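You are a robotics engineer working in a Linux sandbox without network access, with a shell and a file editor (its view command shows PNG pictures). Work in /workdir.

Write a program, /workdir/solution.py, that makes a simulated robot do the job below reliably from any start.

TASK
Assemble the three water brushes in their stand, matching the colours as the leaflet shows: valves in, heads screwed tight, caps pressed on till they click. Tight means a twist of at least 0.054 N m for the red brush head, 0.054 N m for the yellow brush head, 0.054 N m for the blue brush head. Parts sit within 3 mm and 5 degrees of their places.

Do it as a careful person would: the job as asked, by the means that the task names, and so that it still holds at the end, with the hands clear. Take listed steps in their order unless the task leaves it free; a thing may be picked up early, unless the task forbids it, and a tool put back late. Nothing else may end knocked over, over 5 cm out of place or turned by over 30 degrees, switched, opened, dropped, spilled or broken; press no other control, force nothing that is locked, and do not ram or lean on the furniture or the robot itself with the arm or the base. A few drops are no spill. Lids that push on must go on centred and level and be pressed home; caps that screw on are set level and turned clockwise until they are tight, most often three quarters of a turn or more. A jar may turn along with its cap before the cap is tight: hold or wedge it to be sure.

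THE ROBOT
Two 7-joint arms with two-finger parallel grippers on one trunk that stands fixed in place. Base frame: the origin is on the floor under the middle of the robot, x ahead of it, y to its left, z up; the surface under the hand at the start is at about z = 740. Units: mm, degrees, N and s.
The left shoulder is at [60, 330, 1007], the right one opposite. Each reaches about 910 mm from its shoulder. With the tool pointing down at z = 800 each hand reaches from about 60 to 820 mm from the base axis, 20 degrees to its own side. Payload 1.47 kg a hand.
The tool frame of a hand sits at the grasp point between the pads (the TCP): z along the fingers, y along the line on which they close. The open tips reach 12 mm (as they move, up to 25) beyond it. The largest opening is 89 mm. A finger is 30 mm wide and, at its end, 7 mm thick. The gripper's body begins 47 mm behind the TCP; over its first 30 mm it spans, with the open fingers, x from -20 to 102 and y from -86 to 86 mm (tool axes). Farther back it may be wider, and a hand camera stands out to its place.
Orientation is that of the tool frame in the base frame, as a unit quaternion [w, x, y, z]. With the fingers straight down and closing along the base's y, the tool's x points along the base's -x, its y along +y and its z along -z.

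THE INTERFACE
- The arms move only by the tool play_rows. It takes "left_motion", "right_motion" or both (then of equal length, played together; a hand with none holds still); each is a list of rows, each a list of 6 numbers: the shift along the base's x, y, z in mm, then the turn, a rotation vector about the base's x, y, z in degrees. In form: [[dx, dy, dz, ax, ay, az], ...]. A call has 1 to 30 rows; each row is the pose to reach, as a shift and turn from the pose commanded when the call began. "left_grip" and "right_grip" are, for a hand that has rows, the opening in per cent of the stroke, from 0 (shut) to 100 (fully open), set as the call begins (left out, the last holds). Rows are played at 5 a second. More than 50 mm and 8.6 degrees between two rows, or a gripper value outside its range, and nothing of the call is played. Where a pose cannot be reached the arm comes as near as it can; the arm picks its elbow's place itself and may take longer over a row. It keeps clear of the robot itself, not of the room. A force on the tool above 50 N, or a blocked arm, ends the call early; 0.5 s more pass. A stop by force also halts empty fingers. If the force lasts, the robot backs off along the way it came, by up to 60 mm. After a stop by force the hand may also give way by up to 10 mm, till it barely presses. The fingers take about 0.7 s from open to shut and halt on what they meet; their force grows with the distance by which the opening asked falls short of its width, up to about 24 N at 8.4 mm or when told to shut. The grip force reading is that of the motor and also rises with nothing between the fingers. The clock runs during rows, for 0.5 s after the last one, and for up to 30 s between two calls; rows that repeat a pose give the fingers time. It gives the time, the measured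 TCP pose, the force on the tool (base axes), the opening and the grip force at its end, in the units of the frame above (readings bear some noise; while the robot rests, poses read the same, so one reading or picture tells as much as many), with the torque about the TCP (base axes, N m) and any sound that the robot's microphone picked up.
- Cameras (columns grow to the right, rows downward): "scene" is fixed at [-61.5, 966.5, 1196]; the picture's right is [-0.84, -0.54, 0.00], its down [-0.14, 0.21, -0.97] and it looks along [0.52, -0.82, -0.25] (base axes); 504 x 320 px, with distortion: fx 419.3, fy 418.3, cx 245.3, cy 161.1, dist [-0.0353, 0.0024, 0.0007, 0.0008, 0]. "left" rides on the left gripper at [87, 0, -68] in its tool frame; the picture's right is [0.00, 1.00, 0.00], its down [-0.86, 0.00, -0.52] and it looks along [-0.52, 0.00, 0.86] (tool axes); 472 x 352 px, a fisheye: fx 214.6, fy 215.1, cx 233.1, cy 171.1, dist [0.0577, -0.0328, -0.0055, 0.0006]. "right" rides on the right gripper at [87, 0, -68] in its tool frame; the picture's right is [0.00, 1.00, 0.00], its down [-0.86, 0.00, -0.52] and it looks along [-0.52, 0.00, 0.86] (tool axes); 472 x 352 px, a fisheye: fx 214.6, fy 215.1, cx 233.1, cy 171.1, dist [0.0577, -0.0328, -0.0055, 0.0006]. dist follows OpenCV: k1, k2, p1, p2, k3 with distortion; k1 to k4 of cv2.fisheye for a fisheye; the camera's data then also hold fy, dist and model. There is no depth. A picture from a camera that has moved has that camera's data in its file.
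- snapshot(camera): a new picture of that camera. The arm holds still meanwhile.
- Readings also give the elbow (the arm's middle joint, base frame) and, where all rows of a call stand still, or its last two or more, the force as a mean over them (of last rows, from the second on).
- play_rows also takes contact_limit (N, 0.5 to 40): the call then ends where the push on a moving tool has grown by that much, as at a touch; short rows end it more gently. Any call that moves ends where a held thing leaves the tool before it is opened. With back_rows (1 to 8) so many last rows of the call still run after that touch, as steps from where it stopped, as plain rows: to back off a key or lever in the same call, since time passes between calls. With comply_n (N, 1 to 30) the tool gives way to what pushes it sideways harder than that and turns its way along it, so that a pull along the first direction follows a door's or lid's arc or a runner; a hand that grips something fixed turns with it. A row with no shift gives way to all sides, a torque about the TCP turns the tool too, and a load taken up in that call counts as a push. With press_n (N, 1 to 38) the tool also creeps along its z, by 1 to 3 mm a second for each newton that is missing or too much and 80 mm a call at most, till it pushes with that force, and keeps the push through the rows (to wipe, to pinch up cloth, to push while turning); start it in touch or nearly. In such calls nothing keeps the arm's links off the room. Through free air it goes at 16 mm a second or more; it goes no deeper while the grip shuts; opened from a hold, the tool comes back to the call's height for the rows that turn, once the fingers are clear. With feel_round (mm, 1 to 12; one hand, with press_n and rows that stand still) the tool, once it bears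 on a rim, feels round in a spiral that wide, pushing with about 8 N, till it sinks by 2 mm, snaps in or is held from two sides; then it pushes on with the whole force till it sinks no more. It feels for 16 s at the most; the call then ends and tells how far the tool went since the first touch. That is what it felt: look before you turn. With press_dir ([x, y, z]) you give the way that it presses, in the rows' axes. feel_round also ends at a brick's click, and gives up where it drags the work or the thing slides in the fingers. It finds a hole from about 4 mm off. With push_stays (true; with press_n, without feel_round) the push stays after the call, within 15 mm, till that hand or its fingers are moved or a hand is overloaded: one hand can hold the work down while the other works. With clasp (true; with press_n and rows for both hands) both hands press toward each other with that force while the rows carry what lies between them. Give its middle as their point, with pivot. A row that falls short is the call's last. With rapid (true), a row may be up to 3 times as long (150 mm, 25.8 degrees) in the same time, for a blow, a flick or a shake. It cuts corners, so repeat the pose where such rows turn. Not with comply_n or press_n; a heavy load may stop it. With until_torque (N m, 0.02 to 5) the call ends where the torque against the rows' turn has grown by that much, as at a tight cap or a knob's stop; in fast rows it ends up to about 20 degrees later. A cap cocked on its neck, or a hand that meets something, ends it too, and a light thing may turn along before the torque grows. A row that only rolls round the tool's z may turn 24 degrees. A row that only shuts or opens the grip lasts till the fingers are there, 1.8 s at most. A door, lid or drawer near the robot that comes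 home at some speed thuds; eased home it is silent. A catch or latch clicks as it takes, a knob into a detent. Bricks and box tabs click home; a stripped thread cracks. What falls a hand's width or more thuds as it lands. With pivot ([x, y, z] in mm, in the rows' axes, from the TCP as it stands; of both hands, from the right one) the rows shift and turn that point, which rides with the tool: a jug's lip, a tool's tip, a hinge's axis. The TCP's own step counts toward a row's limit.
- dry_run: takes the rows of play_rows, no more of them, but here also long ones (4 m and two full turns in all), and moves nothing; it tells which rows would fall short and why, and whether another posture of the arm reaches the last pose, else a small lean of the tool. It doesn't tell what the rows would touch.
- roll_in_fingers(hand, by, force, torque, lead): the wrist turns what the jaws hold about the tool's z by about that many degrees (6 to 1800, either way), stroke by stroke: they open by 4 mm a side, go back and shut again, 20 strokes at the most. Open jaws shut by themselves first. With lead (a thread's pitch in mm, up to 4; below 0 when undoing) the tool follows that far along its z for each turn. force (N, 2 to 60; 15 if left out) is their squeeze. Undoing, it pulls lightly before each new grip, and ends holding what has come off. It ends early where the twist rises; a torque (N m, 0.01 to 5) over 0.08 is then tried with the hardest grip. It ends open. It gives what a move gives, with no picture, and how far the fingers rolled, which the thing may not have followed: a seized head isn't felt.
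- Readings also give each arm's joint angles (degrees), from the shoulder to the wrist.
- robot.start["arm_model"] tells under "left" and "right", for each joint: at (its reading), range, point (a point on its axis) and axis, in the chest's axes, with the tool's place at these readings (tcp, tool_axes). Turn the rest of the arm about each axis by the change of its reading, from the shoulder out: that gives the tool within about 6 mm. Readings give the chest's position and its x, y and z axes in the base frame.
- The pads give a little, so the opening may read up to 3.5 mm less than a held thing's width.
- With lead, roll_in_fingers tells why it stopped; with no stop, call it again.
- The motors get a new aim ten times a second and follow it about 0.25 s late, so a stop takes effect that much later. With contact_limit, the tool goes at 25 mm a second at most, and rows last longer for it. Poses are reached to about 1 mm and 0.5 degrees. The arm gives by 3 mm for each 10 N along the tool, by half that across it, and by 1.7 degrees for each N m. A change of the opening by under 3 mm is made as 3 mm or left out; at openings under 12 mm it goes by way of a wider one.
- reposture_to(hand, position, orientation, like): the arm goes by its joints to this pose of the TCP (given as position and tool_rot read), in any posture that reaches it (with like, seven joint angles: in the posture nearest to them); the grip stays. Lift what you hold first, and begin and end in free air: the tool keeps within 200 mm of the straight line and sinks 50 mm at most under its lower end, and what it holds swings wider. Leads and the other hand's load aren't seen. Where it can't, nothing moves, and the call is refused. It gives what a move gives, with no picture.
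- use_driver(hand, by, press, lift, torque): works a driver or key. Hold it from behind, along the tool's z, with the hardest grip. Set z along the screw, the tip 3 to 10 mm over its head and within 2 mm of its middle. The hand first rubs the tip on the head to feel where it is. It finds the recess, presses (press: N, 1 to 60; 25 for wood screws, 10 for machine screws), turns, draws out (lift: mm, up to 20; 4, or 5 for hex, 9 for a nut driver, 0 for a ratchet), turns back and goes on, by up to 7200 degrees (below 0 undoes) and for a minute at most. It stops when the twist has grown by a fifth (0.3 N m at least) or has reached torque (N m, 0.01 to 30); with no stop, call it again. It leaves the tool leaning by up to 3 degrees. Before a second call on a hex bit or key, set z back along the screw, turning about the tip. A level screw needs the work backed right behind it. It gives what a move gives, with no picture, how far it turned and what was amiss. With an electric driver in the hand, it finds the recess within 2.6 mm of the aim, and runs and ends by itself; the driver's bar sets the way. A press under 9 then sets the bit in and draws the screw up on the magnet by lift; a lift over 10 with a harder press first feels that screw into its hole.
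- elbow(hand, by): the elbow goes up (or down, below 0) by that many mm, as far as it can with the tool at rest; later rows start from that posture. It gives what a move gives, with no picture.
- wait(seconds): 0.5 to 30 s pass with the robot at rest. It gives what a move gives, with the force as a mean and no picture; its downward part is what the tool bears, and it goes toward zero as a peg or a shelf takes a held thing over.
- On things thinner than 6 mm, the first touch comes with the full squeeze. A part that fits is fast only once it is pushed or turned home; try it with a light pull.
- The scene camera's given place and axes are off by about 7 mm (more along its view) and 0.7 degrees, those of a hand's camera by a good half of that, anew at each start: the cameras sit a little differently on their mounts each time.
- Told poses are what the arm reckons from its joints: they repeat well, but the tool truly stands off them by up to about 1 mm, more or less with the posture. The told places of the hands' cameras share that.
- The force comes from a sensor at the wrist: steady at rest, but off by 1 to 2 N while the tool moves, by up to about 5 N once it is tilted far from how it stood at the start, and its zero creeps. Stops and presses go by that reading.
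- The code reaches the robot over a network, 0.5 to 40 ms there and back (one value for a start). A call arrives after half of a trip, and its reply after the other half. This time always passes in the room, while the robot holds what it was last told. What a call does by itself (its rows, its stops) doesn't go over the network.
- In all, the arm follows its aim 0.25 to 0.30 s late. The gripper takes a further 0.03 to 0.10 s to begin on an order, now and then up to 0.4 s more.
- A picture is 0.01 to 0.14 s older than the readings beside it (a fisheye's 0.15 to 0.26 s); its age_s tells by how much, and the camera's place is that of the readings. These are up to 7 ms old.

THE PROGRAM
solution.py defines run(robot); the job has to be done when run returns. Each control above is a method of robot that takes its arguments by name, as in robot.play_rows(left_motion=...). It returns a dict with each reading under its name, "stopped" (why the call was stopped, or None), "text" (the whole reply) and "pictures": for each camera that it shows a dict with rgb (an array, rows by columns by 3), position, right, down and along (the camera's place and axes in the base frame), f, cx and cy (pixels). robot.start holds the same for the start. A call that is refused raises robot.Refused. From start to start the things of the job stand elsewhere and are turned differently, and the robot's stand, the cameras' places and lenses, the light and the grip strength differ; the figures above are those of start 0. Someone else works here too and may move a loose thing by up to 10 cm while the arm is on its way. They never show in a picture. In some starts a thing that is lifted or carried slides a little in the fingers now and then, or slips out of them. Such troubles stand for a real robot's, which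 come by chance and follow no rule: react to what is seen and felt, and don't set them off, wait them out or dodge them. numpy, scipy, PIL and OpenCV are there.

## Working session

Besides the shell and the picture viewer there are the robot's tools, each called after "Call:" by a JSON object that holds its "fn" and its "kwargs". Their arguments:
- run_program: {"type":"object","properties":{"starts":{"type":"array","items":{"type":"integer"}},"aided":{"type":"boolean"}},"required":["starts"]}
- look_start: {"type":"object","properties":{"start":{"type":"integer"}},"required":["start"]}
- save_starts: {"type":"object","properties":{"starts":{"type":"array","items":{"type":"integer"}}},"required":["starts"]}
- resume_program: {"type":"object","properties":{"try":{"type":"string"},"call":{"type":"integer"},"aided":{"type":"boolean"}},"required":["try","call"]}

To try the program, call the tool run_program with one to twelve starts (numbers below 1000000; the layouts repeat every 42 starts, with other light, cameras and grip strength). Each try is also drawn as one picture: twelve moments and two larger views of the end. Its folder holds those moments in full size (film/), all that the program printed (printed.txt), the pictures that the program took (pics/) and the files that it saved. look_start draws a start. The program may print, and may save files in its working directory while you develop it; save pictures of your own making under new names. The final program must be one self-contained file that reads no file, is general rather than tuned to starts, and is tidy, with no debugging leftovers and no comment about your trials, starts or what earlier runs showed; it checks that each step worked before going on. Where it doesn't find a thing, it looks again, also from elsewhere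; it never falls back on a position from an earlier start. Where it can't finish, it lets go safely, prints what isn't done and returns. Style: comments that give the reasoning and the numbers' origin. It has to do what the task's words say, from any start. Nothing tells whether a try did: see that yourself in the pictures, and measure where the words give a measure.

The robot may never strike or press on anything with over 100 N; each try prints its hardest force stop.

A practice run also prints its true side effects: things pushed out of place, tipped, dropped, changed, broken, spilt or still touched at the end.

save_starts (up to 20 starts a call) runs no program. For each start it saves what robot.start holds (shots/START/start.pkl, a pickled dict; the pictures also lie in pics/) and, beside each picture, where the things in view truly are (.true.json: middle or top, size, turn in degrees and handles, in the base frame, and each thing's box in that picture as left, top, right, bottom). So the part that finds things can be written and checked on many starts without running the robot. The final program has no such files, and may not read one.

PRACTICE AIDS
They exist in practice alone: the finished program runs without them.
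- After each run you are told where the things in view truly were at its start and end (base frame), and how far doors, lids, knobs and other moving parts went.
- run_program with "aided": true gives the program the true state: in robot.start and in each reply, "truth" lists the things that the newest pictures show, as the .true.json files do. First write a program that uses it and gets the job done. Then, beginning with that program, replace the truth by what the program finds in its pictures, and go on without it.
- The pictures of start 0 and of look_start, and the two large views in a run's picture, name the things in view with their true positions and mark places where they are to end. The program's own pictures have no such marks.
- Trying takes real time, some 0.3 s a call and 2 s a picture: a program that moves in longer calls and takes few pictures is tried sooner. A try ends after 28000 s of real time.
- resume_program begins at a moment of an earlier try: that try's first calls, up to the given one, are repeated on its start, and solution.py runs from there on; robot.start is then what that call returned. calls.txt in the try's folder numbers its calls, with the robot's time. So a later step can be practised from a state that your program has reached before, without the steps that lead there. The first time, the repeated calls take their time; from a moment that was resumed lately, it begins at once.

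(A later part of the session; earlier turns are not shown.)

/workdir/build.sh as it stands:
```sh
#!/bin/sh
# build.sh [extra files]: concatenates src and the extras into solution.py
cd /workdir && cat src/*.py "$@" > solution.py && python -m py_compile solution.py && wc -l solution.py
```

```bash
cd /workdir; cat src/k_pick.py; cat src/n_job.py
```

```text
# ---------------------------------------------------------------- picking a part up

class Gone(Trouble):
    """The part isn't where it was thought to be."""


def eyes_round(world, part, headings, elevations, distance=135.0):
    """Camera places round a part; those with no other thing in the line of sight come first."""
    eyes = [part.middle + distance * (heading(yaw) * np.cos(up) + Z * np.sin(up)) for up in np.radians(elevations) for yaw in headings]
    marks = part.pose(np.outer([0, SHOWN[part.kind][-1][1]], Z)) + 3 * Z
    others = near(world.solids(skip=[part]), part.middle, distance)
    return sorted(eyes, key=lambda eye: any(solid.blocks(marks, eye).any() for solid in others))


def stubby(part):
    """Such a part has no length to show from straight above."""
    return part.kind == "valve" or abs(part.pose.axis[2]) > 0.7


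def examine(hand, part):
    """Looks at a part from above and then from the side, along it if it lies: that shows which way round it is.
    Puts it and its neighbours right in the world."""
    world, kind = hand.cell.world, part.kind
    hand.other.park()
    hand.grip(0)
    expected, toward_arm = part.middle, heading_of(hand.arm.points[0] - part.middle)
    last_resort = eyes_round(world, part, toward_arm + np.array([0, 25, -25]), [55, 42], 170.0)   # for a far part
    eyes = eyes_round(world, part, toward_arm + np.array([180, 90, -90, 0]), [60] if stubby(part) else [85, 70])
    world.mistaken.append(expected)   # till the pictures bear it out
    views = [hand.look(expected, eyes + last_resort)]
    score, middle, axis = search(world, kind, part.colour, expected, views, 12)
    if score > 0.4:
        part.pose = lay(kind, middle, axis)
    if stubby(part):
        headings = heading_of(views[0].pose.p - part.middle) + np.array([90, -90, 135, -135])
    else:
        headings = heading_of(part.pose.axis) + np.array([0, 180, 25, -25, 155, 205])
    last_resort = [eye for eye in last_resort if np.linalg.norm(eye - views[0].pose.p) > 50]
    views.append(hand.look(part.middle, eyes_round(world, part, headings, [48, 62]) + last_resort))
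    # One picture alone may have misled, so the search also begins anew where the part was expected.
    guesses = [search(world, kind, part.colour, point, views, spread) for point, spread in ((part.middle, 6), (expected, 12))]
    score, middle, axis = max(guesses, key=lambda guess: guess[0])
    seen, support = identify(kind, part.colour, middle, axis, views, world.fixtures())
    if score < 0.4 or support < (0.57 if kind == "valve" else 0.4):   # black on light shows better than clear plastic
        seen = None
    if kind == "valve" and (seen is None or support < 0.75):
        seen = valve_by_edges(world, expected, views) or seen
    if seen is None:
        raise Gone(f"the {part} isn't where it seemed to be")
    world.mistaken.pop()
    sunk = -gap_under(kind, seen.middle[None], seen.pose.axis[None], world.supports())[0]
    part.pose = seen.pose + Z * max(sunk - 0.5, 0)   # its shadow can draw the outline down
    for other in world.loose:
        if other is not part and near(other.solids(), part.middle, 35 + LENGTH[kind] / 2):
            seen, support = identify(other.kind, other.colour, other.middle, other.pose.axis, views, world.fixtures())
            if support > 0.5:
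                other.pose = seen.pose


def holding(hand):
    """Empty fingers shut all the way."""
    return hand.held is not None and hand.opening > 3


def holding_square(hand):
    """The pads give a little, and a round part that sits at their very edge reads narrower still."""
    return -3.5 < hand.opening - WIDTH[hand.held.kind] < 2.5


def check_hold(hand):
    if not holding(hand):
        name, hand.held = hand.held, None
        raise Gone(f"the {name} isn't between the fingers")


def come_down(hand, part, tool, joints):
    """Hovers, makes sure that the part is still there, and lowers the fingers to a pose by it, feeling for obstacles."""
    hand.go(joints, tool + HOVER * Z)
    view = hand.picture()
    if fit(part.pieces(), part.pose, [view], [1, 1, 1, 1, 1, 0], MIDDLE[part.kind] * Z, 3.0, hand.cell.world.fixtures())[1] < 0.3 \
            and shows(view, part.vertices(), []).mean() > 0.5:
        raise Gone(f"the {part} has moved")
    high = tool + Z * (LENGTH[part.kind] * abs(part.pose.axis[2]) + 18)
    touched = hand.glide(high, contact_limit=4) or hand.glide(tool, step=2.0, contact_limit=3)
    if touched and hand.pose.p[2] > tool.p[2] + 1.5:
        hand.glide(tool + HOVER * Z)
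        hand.cell.world.snags.append(part.middle)
        raise Trouble(f"the fingers met something on their way down to the {part}")
    if touched:   # moving them while they touch a board would drag it along
        hand.glide(hand.aim + Z * 1.2)


def shove(hand, part):
    """Pushes a part to where there is more room round it. Tells if this hand could."""
    hand.other.park()
    plan = plan_shove(hand, part)
    if plan:
        joints, first, way = plan
        hand.grip(0)
        come_down(hand, part, first, joints)
        hand.glide(hand.aim + SHOVE * way, step=2.0, contact_limit=4)
        part.pose += (hand.pose.p - first.p) * [1, 1, 0]
        hand.glide(hand.aim - 4 * way)
        hand.glide(hand.aim + HOVER * Z)
    return plan is not None


def pick(hand, part, grasp, joints):
    """Grips a part and lifts it."""
    world = hand.cell.world
    hand.grip(grasp.opening)
    come_down(hand, part, grasp.tool, joints)
    hand.grip(0)
    world.loose.remove(part)
    hand.held = part.at(grasp.held.pose + (hand.pose.local(part.middle) - grasp.held.middle) * [1, 0, 1])
    if part.kind == "head" and near([other.solids()[0] for other in world.loose if other.kind == "cap"], part.pose(52 * Z), 0):
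        # Lifted with its nose in a cap, it would fling that away.
        hand.glide(hand.aim + (Z - 28 * part.pose.axis), step=2.0, contact_limit=3)
    hand.glide(hand.aim + 15 * Z, step=5.0)
    hand.glide(grasp.tool + (HOVER + 15) * Z)
    check_hold(hand)


def set_down(hand):
    """Lowers the held part by feel and lets go. Returns the part as it lies there."""
    part = hand.held.at(hand.aim @ hand.held.pose)
    tool = hand.aim + Z * (TABLE - part.vertices()[:, 2].min())
    if not hand.glide(tool + 15 * Z, contact_limit=3):
        hand.glide(tool - 6 * Z, step=1.5, contact_limit=2)
    check_hold(hand)
    hand.grip(hand.opening + 9)
    part.pose, hand.held = hand.aim @ hand.held.pose, None
    hand.cell.world.loose.append(part)
    hand.glide(hand.aim + 20 * Z, step=5.0)
    hand.glide(hand.aim + 50 * Z)
    return part


def resting(hand):
    """Axes for setting the held part down, the best first: lying, standing, or aslant so that it tips over. One that has
    given trouble isn't stood up again, since only lying does it show plainly which way round it is."""
    along = hand.held.pose.axis[2]
    if abs(along) < 0.85:
        yield frame(X, Y)
    if along < -0.6 and hand.cell.setbacks < 2:
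        yield np.eye(3)
    yield frame(-Z, X) @ turn(Y, 0 if abs(along) < 0.85 else 50) @ hand.held.pose.R


def lay_down(hand):
    """Sets the held part down on a free patch of the table. Returns the part as it lies there."""
    solids = hand.cell.world.solids()
    spots = grid(range(380, 701, 40), range(-400, 401, 40), [TABLE])
    room = np.min([solid.distance(spots) for solid in solids], axis=0)
    costs = np.linalg.norm(spots - [420, 180 * hand.side, TABLE], axis=1) - 8 * np.minimum(room, 90) + [hand.cell.whim(200) for _ in spots]
    for R, spot, yaw in itertools.product(resting(hand), spots[np.argsort(costs)[:8]], (180, 135, 225, 90, 270, 0)):
        part = hand.held.at(Pose(np.zeros(3), turn(Z, yaw) @ R))
        tool = part.pose @ hand.held.pose.inverse() + spot - [*part.middle[:2], part.vertices()[:, 2].min()]
        found = postures_along(hand, [tool + HOVER * Z, tool + 5 * Z], hand.opening + 9, solids)
        if found:
            hand.go(found[1], tool + HOVER * Z)
            return set_down(hand)
    raise Trouble(f"there is no room to lay the {hand.held} down")


# ---------------------------------------------------------------- the job

PATIENCE = 12   # setbacks in a row before the brushes that lack a part are given up


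def take(cell, part, colours, least):
    """Picks a part up with a grasp of at least that merit which suits one of the colours' places (None: any grasp).
    Returns (hand, colour), or None if there is no such grasp."""
    for hand, colour in itertools.product(cell.nearest_first(part.middle), colours):
        if any(grasp.merit >= least for grasp in grasps(cell.world, part, colour is not None)):
            hand.other.park()
            plan = plan_pick(hand, part, colour)
            if plan and plan[0].merit >= least:
                pick(hand, part, *plan)
                return hand, colour
    return None


def make_room(cell, part):
    """Carries off the neighbour that is most in the way of the fingers, or else pushes the part itself clear, or
    else moves it with any hold at all. Returns the part as it lies then."""
    world = cell.world
    for other in sorted(world.loose, key=lambda other: np.linalg.norm(other.middle - part.middle)):
        if other is not part and rooms(part.vertices(), np.zeros((1, 3)), other.solids(), table=False)[0] < 20 and grasps(world, other, False):
            examine(cell.nearest_first(other.middle)[0], other)
            taken = take(cell, other, [None], 0.2)
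            if taken:
                lay_down(taken[0])
                return part
    if not any(shove(hand, part) for hand in cell.nearest_first(part.middle)):
        taken = take(cell, part, [None], -1)
        if not taken:
            raise Trouble(f"the fingers can't get at the {part}")
        return lay_down(taken[0])
    return part


def graspable(cell, part, least):
    plans = (plan_pick(hand, part) for hand in cell.nearest_first(part.middle))
    return any(plan and plan[0].merit >= least for plan in plans)


def walled_in(cell, part):
    """Whether a part can be had now, but no longer when its turn comes and the brushes stand before it."""
    world = cell.world
    built, world.built = world.built, dict.fromkeys(COLOURS, KINDS[:KINDS.index(part.kind) + 1])
    later = not near(world.brush_solids(), part.middle, 220) or graspable(cell, part, 0.4)
    world.built = built
    return not later and graspable(cell, part, 0.4)


def clear_the_way(cell):
    """Lays parts that would be walled in somewhere better, while the stand is still empty."""
    for part in list(cell.world.loose):
        for hand in cell.hands.values():
            hand.park()
        if part.kind != "barrel" and walled_in(cell, part):
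            examine(cell.nearest_first(part.middle)[0], part)
            taken = take(cell, part, [None], 0.2)
            if taken:
                lay_down(taken[0])


def fetch(cell, part, colours):
    """Takes a part so that it can be put in, and returns (hand, colour). Where it lies too awkwardly for that, it is
    laid somewhere better first."""
    for moved in range(4):
        examine(cell.nearest_first(part.middle)[0], part)
        taken = take(cell, part, colours, 0.5) or not moved and take(cell, part, [None], 0.7) \
            or take(cell, part, colours, 0.2) or take(cell, part, [None], 0.2)
        if not taken:
            part = make_room(cell, part)
        elif taken[1] and holding_square(taken[0]):
            return taken
        else:
            part = lay_down(taken[0])
    raise Trouble(f"the fingers find no hold on the {part}")


def bring(cell, kind, colours):
    """Puts the handiest part of a kind into one of the colours' brushes. Returns (hand, colour)."""
    world = cell.world
    parts = [part for part in world.loose if part.kind == kind and part.colour in (None, *colours)]
    if not parts:
        raise Gone(f"no {kind} is in sight")
    part = max(parts, key=lambda part: max([grasp.merit for grasp in grasps(world, part)] + [-1]) + cell.whim(3))
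    hand, colour = fetch(cell, part, [part.colour] if part.colour else colours)
    for last in (False, False, True):
        try:
            put(hand, colour)
            return hand, colour
        except Trouble as trouble:
            if last or not holding(hand) or isinstance(trouble, Amiss):
                raise
            print(trouble)
            cell.setbacks += 1
            if isinstance(trouble, StandMoved):
                seek_stand(hand)


def free_hands(cell):
    """Lays down what the hands hold. Tells if one has lost its part."""
    lost = False
    for hand in cell.hands.values():
        if holding(hand):
            lay_down(hand)
        elif hand.held:
            hand.held, lost = None, True
    return lost


def recover(cell, trouble):
    """Undoes what went wrong, and looks the table over if anything isn't where it was thought to be."""
    world, lost = cell.world, free_hands(cell)
    if isinstance(trouble, Amiss) and world.built[trouble.colour] == ["barrel"]:
        world.fast.discard(("barrel", trouble.colour))   # it is then felt for and pressed anew
    elif isinstance(trouble, Amiss):
        take_out(cell.nearest_first(world.socket(trouble.colour).p)[0], trouble.colour)
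        free_hands(cell)
    if lost or isinstance(trouble, (Gone, StandMoved, Amiss)) or cell.setbacks % 3 == 0:
        take_stock(cell)


def next_step(world, colours):
    """The leaflet's first kind of part that isn't home in all of these brushes, and those that lack it."""
    for kind in KINDS:
        lacking = [colour for colour in colours if (kind, colour) not in world.fast]
        if lacking:
            return kind, lacking
    return None, []


def fit_one(cell, kind, colours):
    """Gets a part of that kind home in one of the brushes; one that is in already comes first."""
    world = cell.world
    colour = next((colour for colour in colours if kind in world.built[colour]), colours[0])
    hand = cell.nearest_first(world.socket(colour).p)[0]
    if kind not in world.built[colour]:
        cell.clicks = 0
        if cell.setbacks % 5 == 4:   # a part that can't be had may be in its place after all; the fingers will tell
            world.built[colour].append(kind)
        else:
            hand, colour = bring(cell, kind, colours)
    if kind == "head":
        screw(hand, colour)
    else:
        press(hand, kind, colour)
    world.fast.add((kind, colour))
    cell.clicks = 0


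def assemble(cell):
    """Takes the leaflet's steps in turn, each for all three brushes, and tries anew what fails."""
    world, colours, trouble, most = cell.world, list(COLOURS), None, 0
    while next_step(world, colours)[0]:
        try:
            if trouble:
                recover(cell, trouble)
            if not any(world.built.values()) and cell.setbacks < 2:
                clear_the_way(cell)
            kind, lacking = next_step(world, colours)
            # One stubborn brush shall not hold up the others.
            fit_one(cell, kind, lacking if cell.setbacks < 3 else [lacking[cell.setbacks % len(lacking)]])
            trouble = None
        except (Trouble, cell.robot.Refused) as error:
            print(error)
            cell.setbacks, trouble = cell.setbacks + 1, error
        if len(world.fast) > most:
            cell.setbacks, most = 0, len(world.fast)
        elif cell.setbacks >= PATIENCE:
            cell.setbacks, colours = 0, [colour for colour in colours if colour not in next_step(world, colours)[1]]


def withdraw(cell):
    """Leaves the hands empty and clear of the table. A part that can't be taken elsewhere is set down where it is."""
    for hand, let_go in itertools.product(cell.hands.values(), (lay_down, lay_down, set_down)):
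        try:
            if holding(hand):
                let_go(hand)
            hand.park()
        except (Trouble, cell.robot.Refused) as error:
            print(error)
            cell.setbacks += 1


def run(robot):
    cell = Cell(robot)
    try:
        explore(cell)
        assemble(cell)
    except (Trouble, robot.Refused) as error:
        print(error)
    withdraw(cell)
    undone = [f"{colour} {kind}" for kind in KINDS for colour in COLOURS if (kind, colour) not in cell.world.fast]
    print("Not done: " + ", ".join(undone) if undone else "All three brushes are assembled.")
```

```bash
cd /workdir; cat exp/r15.py; cat src/i_plan.py; ls runs | tail -15; ls runs/040_start176 runs/040_start176/film
```

```text
exec(open('/workdir/tools/plain.py').read())
for run,P,pairs in (('040_start176',[758,237,746.],[(313,316),(347,351)]),('040_start186',[770,75,748.],[(360,364),(1064,1068)])):
    c,V,sv=plain(run); w=c.world; P=np.array(P); N={v.n:v for v in V}; h=c.hands['left']
    for pr in pairs:
        for d in ([-3,2,3],[5,-4,-2],[-6,-5,6]):
            t=time.time(); p=valve_by_edges(w,P+d,[N[n] for n in pr]); print(pr,d,p and (p.middle,p.pose.axis),round(time.time()-t,1))
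            if p: got=p
    got.pose=got.pose+Z*max(-gap_under('valve',got.middle[None],got.pose.axis[None],w.supports())[0]-0.5,0)
    w.built={k:['barrel'] for k in COLOURS}; w.loose=[got]
    setq(c,h,h.home()); setq(c,h.other,h.other.home(PARK_OUT))
    for col in ('blue',None):
        r=plan_pick(h,got,col); print(col,len(grasps(w,got,col is not None)),r and (describe(r[0]),r[0].tool.axis,r[0].tool.R[:,1]))
    r=plan_shove(h,got); print('  shove',r and (r[1].p,r[1].axis,r[1].R[:,1],r[2]))


# ---------------------------------------------------------------- choosing how to hold a part

WIDTH = {"barrel": 20.0, "valve": 11.4, "head": 20.0, "cap": 19.0}
# The stretch of each part's axis that the pads may bear on, and the length of it that makes a good hold.
BEARING = {"barrel": (52, 87, 18), "valve": (10, 19, 8), "head": (0, 26, 16), "cap": (12, 47, 16)}
PAD_LENGTH = 32.0
# A short part that lies along a wall can still be pinched by its ends, if only to be moved. Pinched aslant it may
# squirt out, so that is the last resort.
SKEWS = {"valve": (30, -30, 60, -60, 90), "cap": (90,)}
# Heights of a part's foot over its seat: where it meets the brush or the stand, and where it is let go.
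ENTRY = {"barrel": 28.0, "valve": 10.0, "head": 24.0, "cap": 36.0}
REST = {"barrel": 0.0, "valve": 0.0, "head": 6.0, "cap": 0.0}


def tool_on_part(kind, pitch, side, out, along):
    """The tool in a part's axes, with the hand on the part's +y side. Pitch is 0 for a hand that comes along the
    axis from the top, and 90 for one square to it. Side 1 has the camera toward the top. The fingertips' middle is
    so far out from the axis and along it."""
    fingers = turn(X, -pitch) @ -Z
    return Pose(out * Y + along * Z - tip_depth(WIDTH[kind]) * fingers, frame(fingers, side * (turn(X, -pitch) @ -Y)))


def rooms(points, shifts, solids, table=True):
    """The least gap of the points to the solids and the table, for each of many shifts."""
    moved = (points + shifts[:, None]).reshape(-1, 3)
    gaps = [moved[:, 2] - (TABLE if table else 0)] + [solid.distance(moved) for solid in solids]
    return np.min(gaps, axis=0).reshape(len(shifts), -1).min(axis=1)


@functools.lru_cache(maxsize=None)
def holds(kind, pitch, to_put):
    """The ways that the pads can bear on a part at a pitch, as rows of (out, along, merit). They must reach past its
    axis, or they squeeze it out; a hold that is to put the part in must keep them off what the part goes into."""
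    first, last, enough = BEARING[kind]
    table = grid([0], np.arange(-9, 7.1, 0.75 if pitch else 3), np.arange(first - 10, last + 13, 1 if kind == "valve" else 2))
    tool = tool_on_part(kind, pitch, 1, 0, 0)
    x, _, z = tool.local(np.outer(np.arange(first + 0.5, last), Z) - table[:, None]).transpose(2, 0, 1)
    back = tip_depth(WIDTH[kind]) - z
    inside = np.minimum(np.minimum(FINGER_HALF_WIDTH - np.abs(x), PAD_LENGTH - back) + 3, back)
    bearing = ramp(inside, 0, 3).sum(axis=1) / enough
    merit = np.minimum(bearing, 1) + 0.015 * np.minimum(inside.max(axis=1), 7) - 0.008 * np.abs(x.mean(axis=1))
    usable = bearing > 0.4
    if to_put:
        world = World()
        world.stand, world.slots = Pose(STAND_TOP * Z, np.eye(3)), {"red": 0.0}
        world.built["red"], world.fast = KINDS[:KINDS.index(kind)], {("head", "red")}
        fingers = (world.seat(kind, "red") @ tool)(finger_balls(WIDTH[kind])[:, :3]) + Z * REST[kind]
        merit -= 0.2 * (rooms(fingers, table, world.solids()) < 1)
        usable &= rooms(fingers + Z * (3 if kind == "valve" else 0), table, world.solids()) > 1   # a valve is pressed home later
    return np.column_stack([table[:, 1:], merit])[usable]


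class Grasp:
    """A tool pose on a part, the part in tool axes, the opening to come down with, and how good all that is."""

    def __init__(self, tool, held, opening, merit):
        self.tool, self.held, self.opening, self.merit = tool, held, opening, merit


def best_hold(table, pose, tool, width, opening, solids):
    """Of the holds at one pitch and roll, the best that leaves the fingers 1.2 mm of room, as (merit, out, along)."""
    fingers = tool(np.vstack([finger_balls(opening), finger_balls(width)])[:, :3])
    tips = fingers.reshape(2, -1, 14, 3)[[0, 1], :, [2, 0]].reshape(-1, 3)   # outer edges when open, inner when shut
    # The tips' edges alone sift out most holds; the rest are tried with the whole fingers and the tips' way down.
    for points in (tips, np.vstack([fingers] + [tips + Z * up for up in (7, 14, 21)])):
        room = rooms(points, table[:, :2] @ pose.R[:, 1:].T, solids)
        merits = table[:, 2] + 0.07 * np.minimum(room, 3)
        order = [i for i in np.argsort(-merits) if room[i] >= 1.2][:14]
        if not order:
            return None
        best, table = (merits[order[0]], *table[order[0], :2]), table[order]
    return best


def pinched(part, roll, skew):
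    """What the pads close on, as (kind, pose, width). Aslant, that is a stub across the part's middle, as long as a
    valve's body and as thick as the part is that way."""
    if not skew:
        return part.kind, part.pose.nudged([0, 0, 0, 0, 0, roll]), WIDTH[part.kind]
    stub = lay("valve", part.pose(LENGTH[part.kind] / 2 * Z), heading(heading_of(part.pose.axis) + skew))
    across = stub.local(part.vertices())[:, 0]
    return "valve", stub.nudged([0, 0, 0, 0, 0, roll]), round(2 * np.abs(across).max())


def grasps(world, part, to_put=True):
    """Grasps that leave the fingers and the palm room, the best first. For each time that the fingers have met
    something at this place, they are given 2.5 mm more on either side."""
    wary = 5 * sum(np.linalg.norm(snag - part.middle) < 12 for snag in world.snags)
    solids = near(world.solids(skip=[part]), part.middle, 260)
    close = near(solids, part.middle, 40 + LENGTH[part.kind] / 2)
    standing = abs(part.pose.axis[2]) > 0.7
    rolls = (0, 180) if part.kind == "barrel" else range(0, 360, 15) if standing else (0, 12, -12, 22, -22, 32, -32)
    ways = list(itertools.product((0, 20, 35, 45, 60, 70, 80, 90) + (() if to_put else (105, 120, 135, 160, 180)), rolls, [0]))
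    if not (to_put or standing):
        ways += itertools.product((60, 80, 90, 105, 120), (0, 8, -8), SKEWS.get(part.kind, ()))
    found = []
    for (pitch, roll, skew), spare in itertools.product(ways, (9, 4)):
        kind, pose, width = pinched(part, roll, skew)
        tool, table = pose @ tool_on_part(kind, pitch, 1, 0, 0), holds(kind, pitch, to_put)
        hold = tool.axis[2] < -0.55 and len(table) and best_hold(table, pose, tool, width, width + spare + wary, close)
        for side in (1, -1) if hold else ():
            grip = tool_on_part(kind, pitch, side, *hold[1:])
            room = clearance(placed(palm_balls(width + spare), pose @ grip), solids + part.solids())
            if room >= 4 and (pitch or side == 1):
                # A hand that is nearly upright at the table and slants down at the stand has most room in both
                # places; with its camera on the top's side, it looks down on what the part goes into.
                awkward = (0.004 * pitch if standing else 0.009 * abs(pitch - 70) + 0.005 * abs(roll)) \
                    + 0.25 * (side < 0 and to_put) + {0: 0, 90: 0.2}.get(skew, 1) + 0.15 * (spare < 5) + 0.02 * max(10 - room, 0)
                held = (pose @ grip).inverse() @ (part.pose if skew else pose)
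                found.append(Grasp(pose @ grip, part.at(held), width + spare, hold[0] - awkward))
    return sorted(found, key=lambda grasp: -grasp.merit)


def postures_along(hand, poses, opening, solids):
    """(cost, joints at the first pose) for poses that are passed in straight moves, or None."""
    palm = palm_balls(opening)
    found = all(map(hand.arm.may_reach, poses)) and clearance(placed(palm, poses[-1]), solids) >= 3 \
        and hand.posture(poses[-1], solids, need=3, tool_balls=palm)
    if found:
        cost, joints = found
        for pose in poses[-2::-1]:
            joints = hand.arm.solve(pose, joints, margin=10)
            if joints is None or hand.room(joints, solids, palm) < 3:
                return None
        return cost, joints
    return None


def approach(held, seat, aside):
    """The tool's poses for putting a part in: drawn back and aside, so that neither the fingers nor the part hide
    the place; risen from there; over the place; and home."""
    home = seat @ held.pose.inverse()
    over = home + Z * (ENTRY[held.kind] + 12)
    back = home + (home.R @ [0, 42 * aside, -50] + Z * {"barrel": 48, "valve": 30, "head": 35, "cap": 5}[held.kind])
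    return back, back + Z * max(over.p[2] - back.p[2], 0), over, home + Z * REST[held.kind]


def plan_put(hand, held, colour):
    """The joints to begin from, the seat's turn about its axis and the side to look from, or None. Only a barrel's
    turn is bound."""
    world, options = hand.cell.world, []
    others = world.solids(skip_brush=colour)
    balls = np.vstack([finger_balls(WIDTH[held.kind] + 12), palm_balls(WIDTH[held.kind] + 12)])
    laden = np.vstack([balls, held.balls()])
    for yaw, aside in grid((0, 180) if held.kind == "barrel" else range(0, 360, 15), (-1, 1)):
        seat = world.seat(held.kind, colour).nudged([0, 0, 0, 0, 0, yaw])
        back, risen, over, home = poses = approach(held, seat, aside)
        room = min(clearance(placed(balls, home), others), *(clearance(placed(laden, pose), others) for pose in (back, risen.toward(over, 0.5), over)))
        if room >= 4:
            hidden = any(solid.blocks(seat(ENTRY[held.kind] * Z)[None], back(CAMERA.p))[0] for solid in world.brush_solids(but=colour))
            awkward = angle(seat.R[:, 1], (hand.arm.points[0] - seat.p) * [1, 1, 0])
            options.append((awkward - 3 * min(room, 18) + 60 * hidden + hand.cell.whim(80), yaw, aside, poses))
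    reached = []
    for cost, yaw, aside, poses in sorted(options, key=lambda option: option[0])[:16]:
        found = len(reached) < 4 and postures_along(hand, poses, WIDTH[held.kind], world.solids())
        if found:
            reached.append((cost + 0.3 * (found[0] + hand.arm.strain(found[1])), found[1], yaw, aside))
    return min(reached, key=lambda option: option[0])[1:] if reached else None


HOVER = 55.0   # a part that is so far under the fingertips shows above them in the picture


def plan_pick(hand, part, colour=None):
    """The best grasp that the arm can make, and that can put the part into that colour's place if one is given,
    with the joints to hover over it. None if there is none."""
    world, can_put, options = hand.cell.world, {}, []
    solids = world.solids(skip=[part])
    rated = [(grasp.merit - hand.cell.whim(0.3), grasp) for grasp in grasps(world, part, colour is not None)
             if hand.arm.may_reach(grasp.tool)]
    for merit, grasp in sorted(rated, key=lambda option: -option[0])[:60]:
        if options and merit < options[0][0]:
            break
        slant = tuple(grasp.held.pose.axis.round(2))
        if can_put.get(slant, True):
            found = postures_along(hand, [grasp.tool + HOVER * Z, grasp.tool], grasp.opening, solids)
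            if found and slant not in can_put:
                can_put[slant] = colour is None or plan_put(hand, grasp.held, colour) is not None
            if found and can_put[slant]:
                options.append((merit - 0.0004 * found[0], grasp, found[1]))
                options.sort(key=lambda option: -option[0])
                if len(options) == 4:
                    break
    return options[0][1:] if options else None


SHOVE = 40.0   # this far from a wall, the fingers fit round any part
# How far the fingers lean outward for reach, and how far that lean is swung aside to pass what stands before the part.
LEANS = [(0, 0), (22, 0), (35, 0), (48, 0), (35, 35), (35, -35), (48, 35), (48, -35), (56, 0)]


def behind(part, way, R):
    """Poses with those axes from which shut fingers push a part that way, each with a cost. They are 2 mm behind it;
    best low down and squarely behind its middle, else off to a side, or so high that they pass over a board's edge
    and need less reach."""
    fingers, across, heights = finger_balls(0)[:, :3] @ R.T, np.cross(Z, way), part.vertices()[:, 2]
    edge = fingers[fingers[:, 2] < fingers[:, 2].min() + 4]
    front = np.vstack([edge, fingers[::3], edge + 7 * Z, edge + 14 * Z])
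    for aside, up in grid((0, 4, -4, 9, -9), (2, 12.5)):
        if abs(aside) < np.ptp(edge @ across) / 2 - 2 and up < np.ptp(heights) - 6:
            at = part.middle - edge.mean(axis=0) + aside * across
            at[2] = max(heights.min(), TABLE) + up - edge[:, 2].min()
            places = at - np.outer(np.arange(8, LENGTH[part.kind] - MIDDLE[part.kind] + 34), way)
            clear = rooms(front, places, part.solids(), table=False) > 2
            yield Pose(places[clear.argmax()], R), 0.6 * abs(aside) + 0.4 * up


def plan_shove(hand, part):
    """A straight push that takes a part away from other things, and nearer if the hand can't stand upright over it
    (from 700 mm out), as (joints to hover with, first pose, the way), or None. On the way the part may slide along
    a wall, and loose parts may be pushed aside."""
    world, fingers = hand.cell.world, finger_balls(0)[::3, :3]
    body, out = part.vertices(), (part.middle - hand.arm.points[0]) * [1, 1, 0]
    close, fixed = (near(world.solids(skip), part.middle, LENGTH[part.kind] + 2 * SHOVE) for skip in ([part], world.loose))
    tall = [solid for solid in close if solid.pose.p[2] + solid.reach[2] > part.middle[2]]
    options = []
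    for way in map(heading, heading_of(part.pose.axis) + np.arange(0, 360, 15)):
        path = np.outer(np.linspace(0, SHOVE, 8), way)
        if rooms(body + 3 * Z, path, fixed).min() < -2.5:
            continue
        gain = min(rooms(body, path[-1:], tall, table=False)[0], 30) - 0.6 * max(np.linalg.norm(out + path[-1]) - 700, 0) \
            + 3 * min(rooms(body + 3 * Z, path, close).min(), 0)
        for (lean, swing), yaw in itertools.product(LEANS, (0, 90)):
            R = turn(heading(heading_of(out) + swing - 90), lean) @ frame(-Z, heading(heading_of(way) + yaw))
            for first, cost in behind(part, way, R):
                if hand.arm.may_reach(first) and rooms(first(fingers), np.outer([0, 10, 20], Z), close).min() > 1 \
                        and rooms(first(fingers), path, fixed).min() > 1:
                    merit = gain - cost - 0.1 * lean - 4 * (yaw == 0) + 2 * min(rooms(first(fingers), path, close).min(), 0)
                    options += [(merit - hand.cell.whim(20), first.nudged([0, 0, 0, 0, 0, flip]), way) for flip in (0, 180)]
    solids = world.solids(skip=[part])
    for _, first, way in sorted(options, key=lambda option: -option[0]):
        found = postures_along(hand, [first + HOVER * Z, first, first + SHOVE * way], 0, solids)
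        if found:
            return found[1], first, way
    return None
037_start48
038_start48
039_start48
040_start176
040_start177
040_start178
040_start179
040_start180
040_start181
040_start182
040_start183
040_start184
040_start185
040_start186
040_start187
runs/040_start176:
calls.txt
film
film.png
pics
printed.txt
solution.py

runs/040_start176/film:
00_0s.png
01_51s.png
02_85s.png
03_183s.png
04_290s.png
05_452s.png
06_646s.png
07_921s.png
08_1143s.png
09_1410s.png
10_1656s.png
11_1997s.png
```

```bash
cd /workdir; cat exp/dbg.py; cat tools/sum.py
```

```text
# ---- dev hooks
import pickle, time, os, traceback
np.set_printoptions(precision=2,suppress=True,linewidth=200)
import builtins
_OUT=open('trace.txt','w')
def print(*a,**k): builtins.print(*a,file=_OUT,flush=True)
LOG=[]; TAG=['survey']; T={}; LAST=[None]; CELL=[None]
START=int(os.getcwd().split('start')[-1]) if 'start' in os.getcwd() else -1
def dump_world(w):
    P=lambda p:None if p is None else (p.p,p.R)
    return dict(stand=P(w.stand),slots=dict(w.slots),leaflet=P(w.leaflet),boards=[(b.pose.p,b.pose.R,b.railed) for b in w.boards],loose=[(p.kind,p.colour,p.pose.p,p.pose.R) for p in w.loose],clutter=[(np.packbits(s.outside<0),s.outside.shape,s.step) for s in w.clutter],built={k:list(v) for k,v in w.built.items()},fast=set(w.fast))
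_V=View.__init__
def _init(s,pic,hand):
    import sys
    _V(s,pic,hand); h=hand.held; f=sys._getframe(1); names=[]
    while f: names.append(f.f_code.co_name); f=f.f_back
    tag='calib' if 'circle_stand' in names else 'survey' if 'survey' in names else [n for n in names if n not in('picture','look','wrapped','<listcomp>','take_aim','come_down')][0]
    LOG.append(dict(tag=tag,cam=hand.name,pic=pic,read={k:v for k,v in hand.cell.reply.items() if k not in('pictures','truth','text')},truth=LAST[0],
        held=h and (h.kind,h.colour,h.pose.p,h.pose.R),mount=(hand.mount.p,hand.mount.R),white=hand.white,world=dump_world(hand.cell.world)))
    print(f'  pic {len(LOG)-1} {tag} t={hand.cell.reply["clock"]}')
View.__init__=_init
_C=Cell.__init__
def _cinit(s,robot):
    class R:
        def __getattr__(s,k):
            f=getattr(robot,k)
            if not callable(f) or k=='Refused': return f
            def g(**a):
                r=f(**a)
                x=' | '.join(l for l in r.get('text','').split('\n') if l and not l.startswith(('left_','right_','chest','clock','stops so')) and 'joints allow' not in l and not l.startswith('hardest'))
                if x and k!='snapshot' and 'truth' not in x and 'changed by as much' not in x and 'torque grew' not in x or 'heard' in x: print('     >',k,r.get('clock'),x.replace('the force on the tool changed by as much as was asked; the commanded pose now lies on the row\'s line, as far along as the tool got','touch')[:300])
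                return r
            return g
        def snapshot(s,**k):
            r=robot.snapshot(**k); LAST[0]=r.get('truth')
            for t in r.get('truth',[]):
                if 'centre' in t: T[t['name'],tuple(t['centre'])]=t
            return r
    _C(s,R()); CELL[0]=s
Cell.__init__=_cinit
def truth(*keys):
    r=CELL[0].robot.snapshot(camera='scene')
    for t in r.get('truth',[]):
        if all(k in t['name'] for k in keys): print('    truth',{k:v for k,v in t.items() if k not in('box','size')})
def describe(g):
    t=g.held.pose.inverse(); tip=t([0,0,tip_depth(WIDTH[g.held.kind])]); a=g.held.pose.axis
    return f"pitch {angle(a,-Z):.0f} side {np.sign(a[0]+1e-6):.0f} tip {tip[1:]} open {g.opening} merit {g.merit:.2f} tilt {angle(g.tool.axis,-Z):.0f}"
SNAPS=[]; HOPS=[]
def save(): pickle.dump(dict(log=LOG,truth=list(T.values()),snaps=SNAPS,hops=HOPS),open('log.pkl','wb'))
def _tinit(s,what):
    Exception.__init__(s,what); c=CELL[0]
    e=dict(what=what,read={k:v for k,v in c.reply.items() if k not in('pictures','truth','text')},world=dump_world(c.world),truth=LAST[0])
    for n,h in c.hands.items(): e[n]=dict(mount=(h.mount.p,h.mount.R),held=h.held and (h.held.kind,h.held.colour,h.held.pose.p,h.held.pose.R),goal=getattr(h,'goal',None))
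    SNAPS.append(e); print(f'  snap {len(SNAPS)-1} t={c.reply["clock"]}',what)
Trouble.__init__=_tinit
_R=Hand.route
def _route(s,goal,solids):
    s.goal=goal; return _R(s,goal,solids)
Hand.route=_route
_H=Hand.hop
def _hop(s,goal,pose=None,depth=0):
    a=s.joints; t=s.cell.reply['clock']
    try: _H(s,goal,pose,depth)
    finally:
        HOPS.append((s.name,t,s.cell.reply['clock'],a,goal,s.joints,depth))
        if np.abs(s.joints-goal).max()>20: print('     > hop off',a.round(),goal.round(),s.joints.round())
Hand.hop=_hop


def _wrap(name,after=None,before=None):
    f=globals()[name]
    def wrapped(*a,**k):
        if before: before(*a,**k)
        r=f(*a,**k)
        if after: after(r,*a,**k)
        return r
    globals()[name]=wrapped
def _caller(n=3):
    import sys
    f=sys._getframe(n); return f.f_code.co_name
def _clock(): return CELL[0].reply['clock']
def _near_truth(p):
    ts=[t for t in (LAST[0] or []) if 'centre' in t and p.kind in t['name'] and (p.colour or '') in t['name']]
    if not ts: return ''
    L={'red':58,'yellow':60,'blue':63}[p.colour] if p.kind=='head' else LENGTH[p.kind]; m=p.pose(L/2*Z)
    t=min(ts,key=lambda t:np.linalg.norm(m-t['centre'])); return f"err {(m-t['centre']).round(1)} tilt {angle(p.pose.axis,Z):.0f}/{t['tilt']}"
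_fit=fit
def fit(*a,**k):
    r=_fit(*a,**k); c=_caller(2)
    if c in('sight_brush','come_down'): print(f'     {c} fit {r[1]:.2f}',r[0].p.round(1))
    return r
_wrap('best_fit',lambda r,*a,**k:_caller()=='sight_brush' and print(f'     brush {r[1]:.2f}',r[0](102*Z).round(1)))
def _sh(r,held,view):
    s=_fit(r.pieces(),view.tool@r.pose,[view],np.zeros(6),reach=1.5)[1]
    print(f'     held {s:.2f}',held.pose.local(r.middle).round(1)-MIDDLE[r.kind]*Z,f'{angle(held.pose.axis,r.pose.axis):.1f}',_near_truth(r.at(view.tool@r.pose)))
_wrap('sight_held',_sh)
_wrap('examine',lambda r,h,p:print('   examined',p,p.middle.round(1),p.pose.axis,_near_truth(p)),lambda h,p:print(f'EXAMINE {p} {h.name} t={_clock()}',p.middle.round()))
_wrap('pick',lambda r,h,*a:print('   picked w',h.opening),lambda h,p,g,j:print(f'PICK {p} {h.name} t={_clock()}',describe(g)))
_wrap('plan_shove',lambda r,h,p:print(f'SHOVE {p} {h.name} t={_clock()}',r and (r[1].p,r[1].axis,r[1].R[:,1],r[2])))
_wrap('put',None,lambda h,c:print(f'PUT {h.held} {c} t={_clock()}'))
_wrap('feel_in',lambda r,h,home,k:print('   in',r),lambda h,home,k:print('   home',home.p.round(1)))
_wrap('lay_down',None,lambda h:print(f'LAY {h.held} t={_clock()}'))
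_wrap('press',None,lambda h,k,c:print(f'PRESS {k} {c} t={_clock()}'))
_wrap('screw',None,lambda h,c:print(f'SCREW {c} t={_clock()}'))
_wrap('get_over',lambda r,h,c,*a:print('   over',r[0].name,r[1].p.round(1),f'lean {angle(r[1].axis,-Z):.0f}',[(t['name'].split()[-1],t['centre'],t['tilt']) for t in LAST[0] or [] if 'centre' in t and np.linalg.norm(np.array(t['centre'][:2])-r[1].p[:2])<20 and t['centre'][2]>790]))
_wrap('take_stock',lambda r,c,*a:print('STOCK',_clock(),'stand',c.world.stand.p.round(),'boards',len(c.world.boards),'clutter',len(c.world.clutter),[f'{p} {p.middle.round()}' for p in c.world.loose]))
_wrap('calibrate',lambda r,h,*a:print('   calib',h.name,r,h.mount.p))
_G=Hand.glide
def _glide(s,pose,*a,**k):
    r=_G(s,pose,*a,**k)
    if r: print(f'     touch {_caller(2)} lim {k.get("contact_limit")} at',s.pose.p.round(1),'short',(s.pose.p-pose.p).round(1),'F',s.read('wrist_force'),'w',s.opening)
    return r
Hand.glide=_glide
_GR=Hand.grip
def _grip(s,o):
    _GR(s,o)
    if _caller(2) in('pick','take_out') and o==0: print('     shut',s.opening)
Hand.grip=_grip
_S=Hand.spin
def _spin(s,m,to,*a,**k):
    r=_S(s,m,to,*a,**k)
    if to not in(-110,-60,-45): _OUT.write(f' [{to:.0f}{"!" if r else ""} {s.read("torque")[2]:.2f}]')
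    return r
Hand.spin=_spin
_run=run
def run(robot):
    t0=time.time(); c0=time.process_time()
    try: _run(robot)
    except Exception: print(traceback.format_exc()); builtins.print(traceback.format_exc()[-200:])
    finally:
        save(); w=CELL[0].world; print('END',_clock(),'real',round(time.time()-t0),'cpu',round(time.process_time()-c0))
        builtins.print(len(w.fast),'fast; clock',_clock(),'real',round(time.time()-t0),'cpu',round(time.process_time()-c0))
#!/usr/bin/env python
# sum.py NNN : one capped line of troubles per start
import sys,re,glob,itertools
for d in sorted(glob.glob(f'/workdir/runs/{sys.argv[1]}_start*'),key=lambda d:int(d.split('start')[-1])):
    t=0; ev=[]
    try: L=open(d+'/trace.txt').read().split('\n')
    except Exception: L=open(d+'/printed.txt').read().split('\n')
    for l in L:
        m=re.search(r't=([\d.]+)',l)
        if m: t=int(float(m.group(1)))
        x=re.sub(r'^( \[[^\]]*\])+','',l)
        if x.startswith('     > '):
            x='hopoff' if 'hop off' in x else 'SLIP' if 'left the tool' in x else 'LEANT' if 'leant' in x else 'thud' if 'thud' in x else 'outofreach' if 'out of reach' in x else '' if 'hardest' in x or 'heard: snap' in x else x[7:60]
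        elif x.startswith('LAY'): x='LAY'
        elif x.startswith('SHOVE'): x='SHOVE'+('-' if 'None' in x else '')
        elif not(x and (x[0].islower() or x.startswith(('END','Trace','Not','All'))) or 'False' in x and 'calib' in x): x=''
        x=x.replace("isn't where it seemed to be",'MISS').replace('the ','').strip()[:70]
        if x: ev.append((t,x))
    out=[]
    for k,g in itertools.groupby(ev,lambda e:e[1]):
        g=list(g); out.append(f'{g[0][0]} {k}'+(f' x{len(g)}' if len(g)>1 else ''))
    s='; '.join(out); print(d.split('start')[-1]+':',s if len(s)<700 else s[:500]+' ... '+s[-180:])
```

View /workdir/runs/040_start176/film.png

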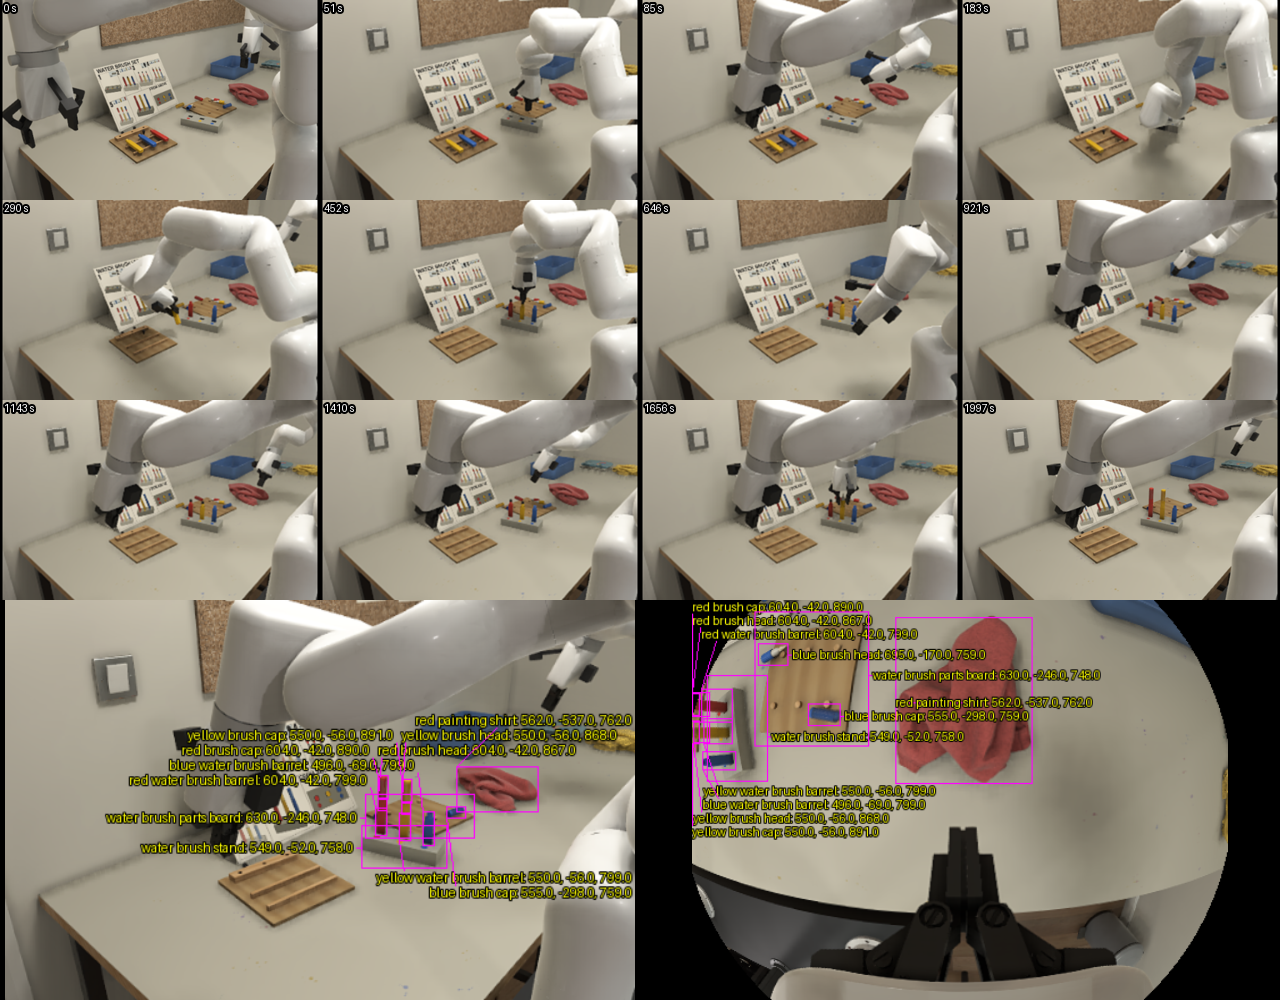

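```bash
cd /workdir; export OMP_NUM_THREADS=1; time python exp/r15.py; cat runs/040_start176/printed.txt | head -40
```

```text
left True [-2.76 -2.6  -7.61]
right True [-1.69 -0.29  4.13]
(313, 316) [-3, 2, 3] (array([758.99, 236.34, 745.51]), array([ 0.9 , -0.45, -0.  ])) 6.0
(313, 316) [5, -4, -2] (array([759.03, 236.34, 745.48]), array([ 0.9 , -0.45, -0.  ])) 5.8
(313, 316) [-6, -5, 6] (array([759.05, 236.35, 745.48]), array([ 0.9 , -0.44, -0.  ])) 5.9
(347, 351) [-3, 2, 3] (array([759.24, 236.31, 745.44]), array([ 0.89, -0.45,  0.  ])) 5.8
(347, 351) [5, -4, -2] (array([759.23, 236.32, 745.43]), array([ 0.9 , -0.45,  0.  ])) 5.4
(347, 351) [-6, -5, 6] (array([759.23, 236.31, 745.44]), array([ 0.9 , -0.45,  0.  ])) 5.8
blue 0 None
None 12 ('pitch 135 side 1 tip [ 6.75 25.  ] open 20.4 merit 0.24 tilt 45', array([ 0.63, -0.32, -0.71]), array([-0.45, -0.9 ,  0.  ]))
  shove (array([742.48, 215.16, 768.79]), array([ 0.37, -0.05, -0.93]), array([ 0.83, -0.44,  0.35]), array([0.45, 0.9 , 0.  ]))
left True [-2.8   3.02 -1.09]
right True [-4.3  -5.62 -0.52]
(360, 364) [-3, 2, 3] (array([770.81,  74.97, 748.26]), array([-0.72,  0.02, -0.69])) 6.0
(360, 364) [5, -4, -2] (array([770.8 ,  74.99, 748.3 ]), array([-0.73,  0.03, -0.69])) 5.6
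(360, 364) [-6, -5, 6] (array([770.78,  74.98, 748.3 ]), array([-0.73,  0.03, -0.68])) 5.4
(1064, 1068) [-3, 2, 3] (array([771.08,  74.98, 747.95]), array([-0.72,  0.03, -0.69])) 5.9
(1064, 1068) [5, -4, -2] (array([771.1 ,  74.97, 747.86]), array([-0.72,  0.02, -0.69])) 5.8
(1064, 1068) [-6, -5, 6] (array([771.09,  74.97, 747.87]), array([-0.72,  0.02, -0.7 ])) 5.5
blue 0 None
None 23 ('pitch 80 side -1 tip [-1.5  1. ] open 20.4 merit 1.08 tilt 54', array([ 0.81, -0.03, -0.59]), array([-0.03, -1.  ,  0.  ]))
  shove (array([765.91,  58.16, 769.91]), array([ 0.54, -0.19, -0.82]), array([0.83, 0.28, 0.48]), array([-0.23,  0.97,  0.  ]))
the valve isn't where it seemed to be
the valve isn't where it seemed to be
the valve isn't where it seemed to be
the valve isn't where it seemed to be
there is no valve in the blue brush
the valve isn't where it seemed to be
the valve isn't where it seemed to be
the valve isn't where it seemed to be
the valve isn't where it seemed to be
there is no valve in the blue brush
no valve is in sight
the right hand finds no place to look from
Not done: blue valve, blue head, blue cap
real	2m0.686s
user	1m58.751s
sys	0m0.866s
```

```bash
cd /workdir; cat > exp/stopvalve.py <<'EOF'

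_ns=next_step
def next_step(world,colours):
    k,l=_ns(world,colours)
    return (k,l) if k in('barrel','valve') and CELL[0].reply['clock']<1100 else (None,[])
EOF
./build.sh exp/dbg.py exp/stopvalve.py
```

```text
2373 solution.py
```

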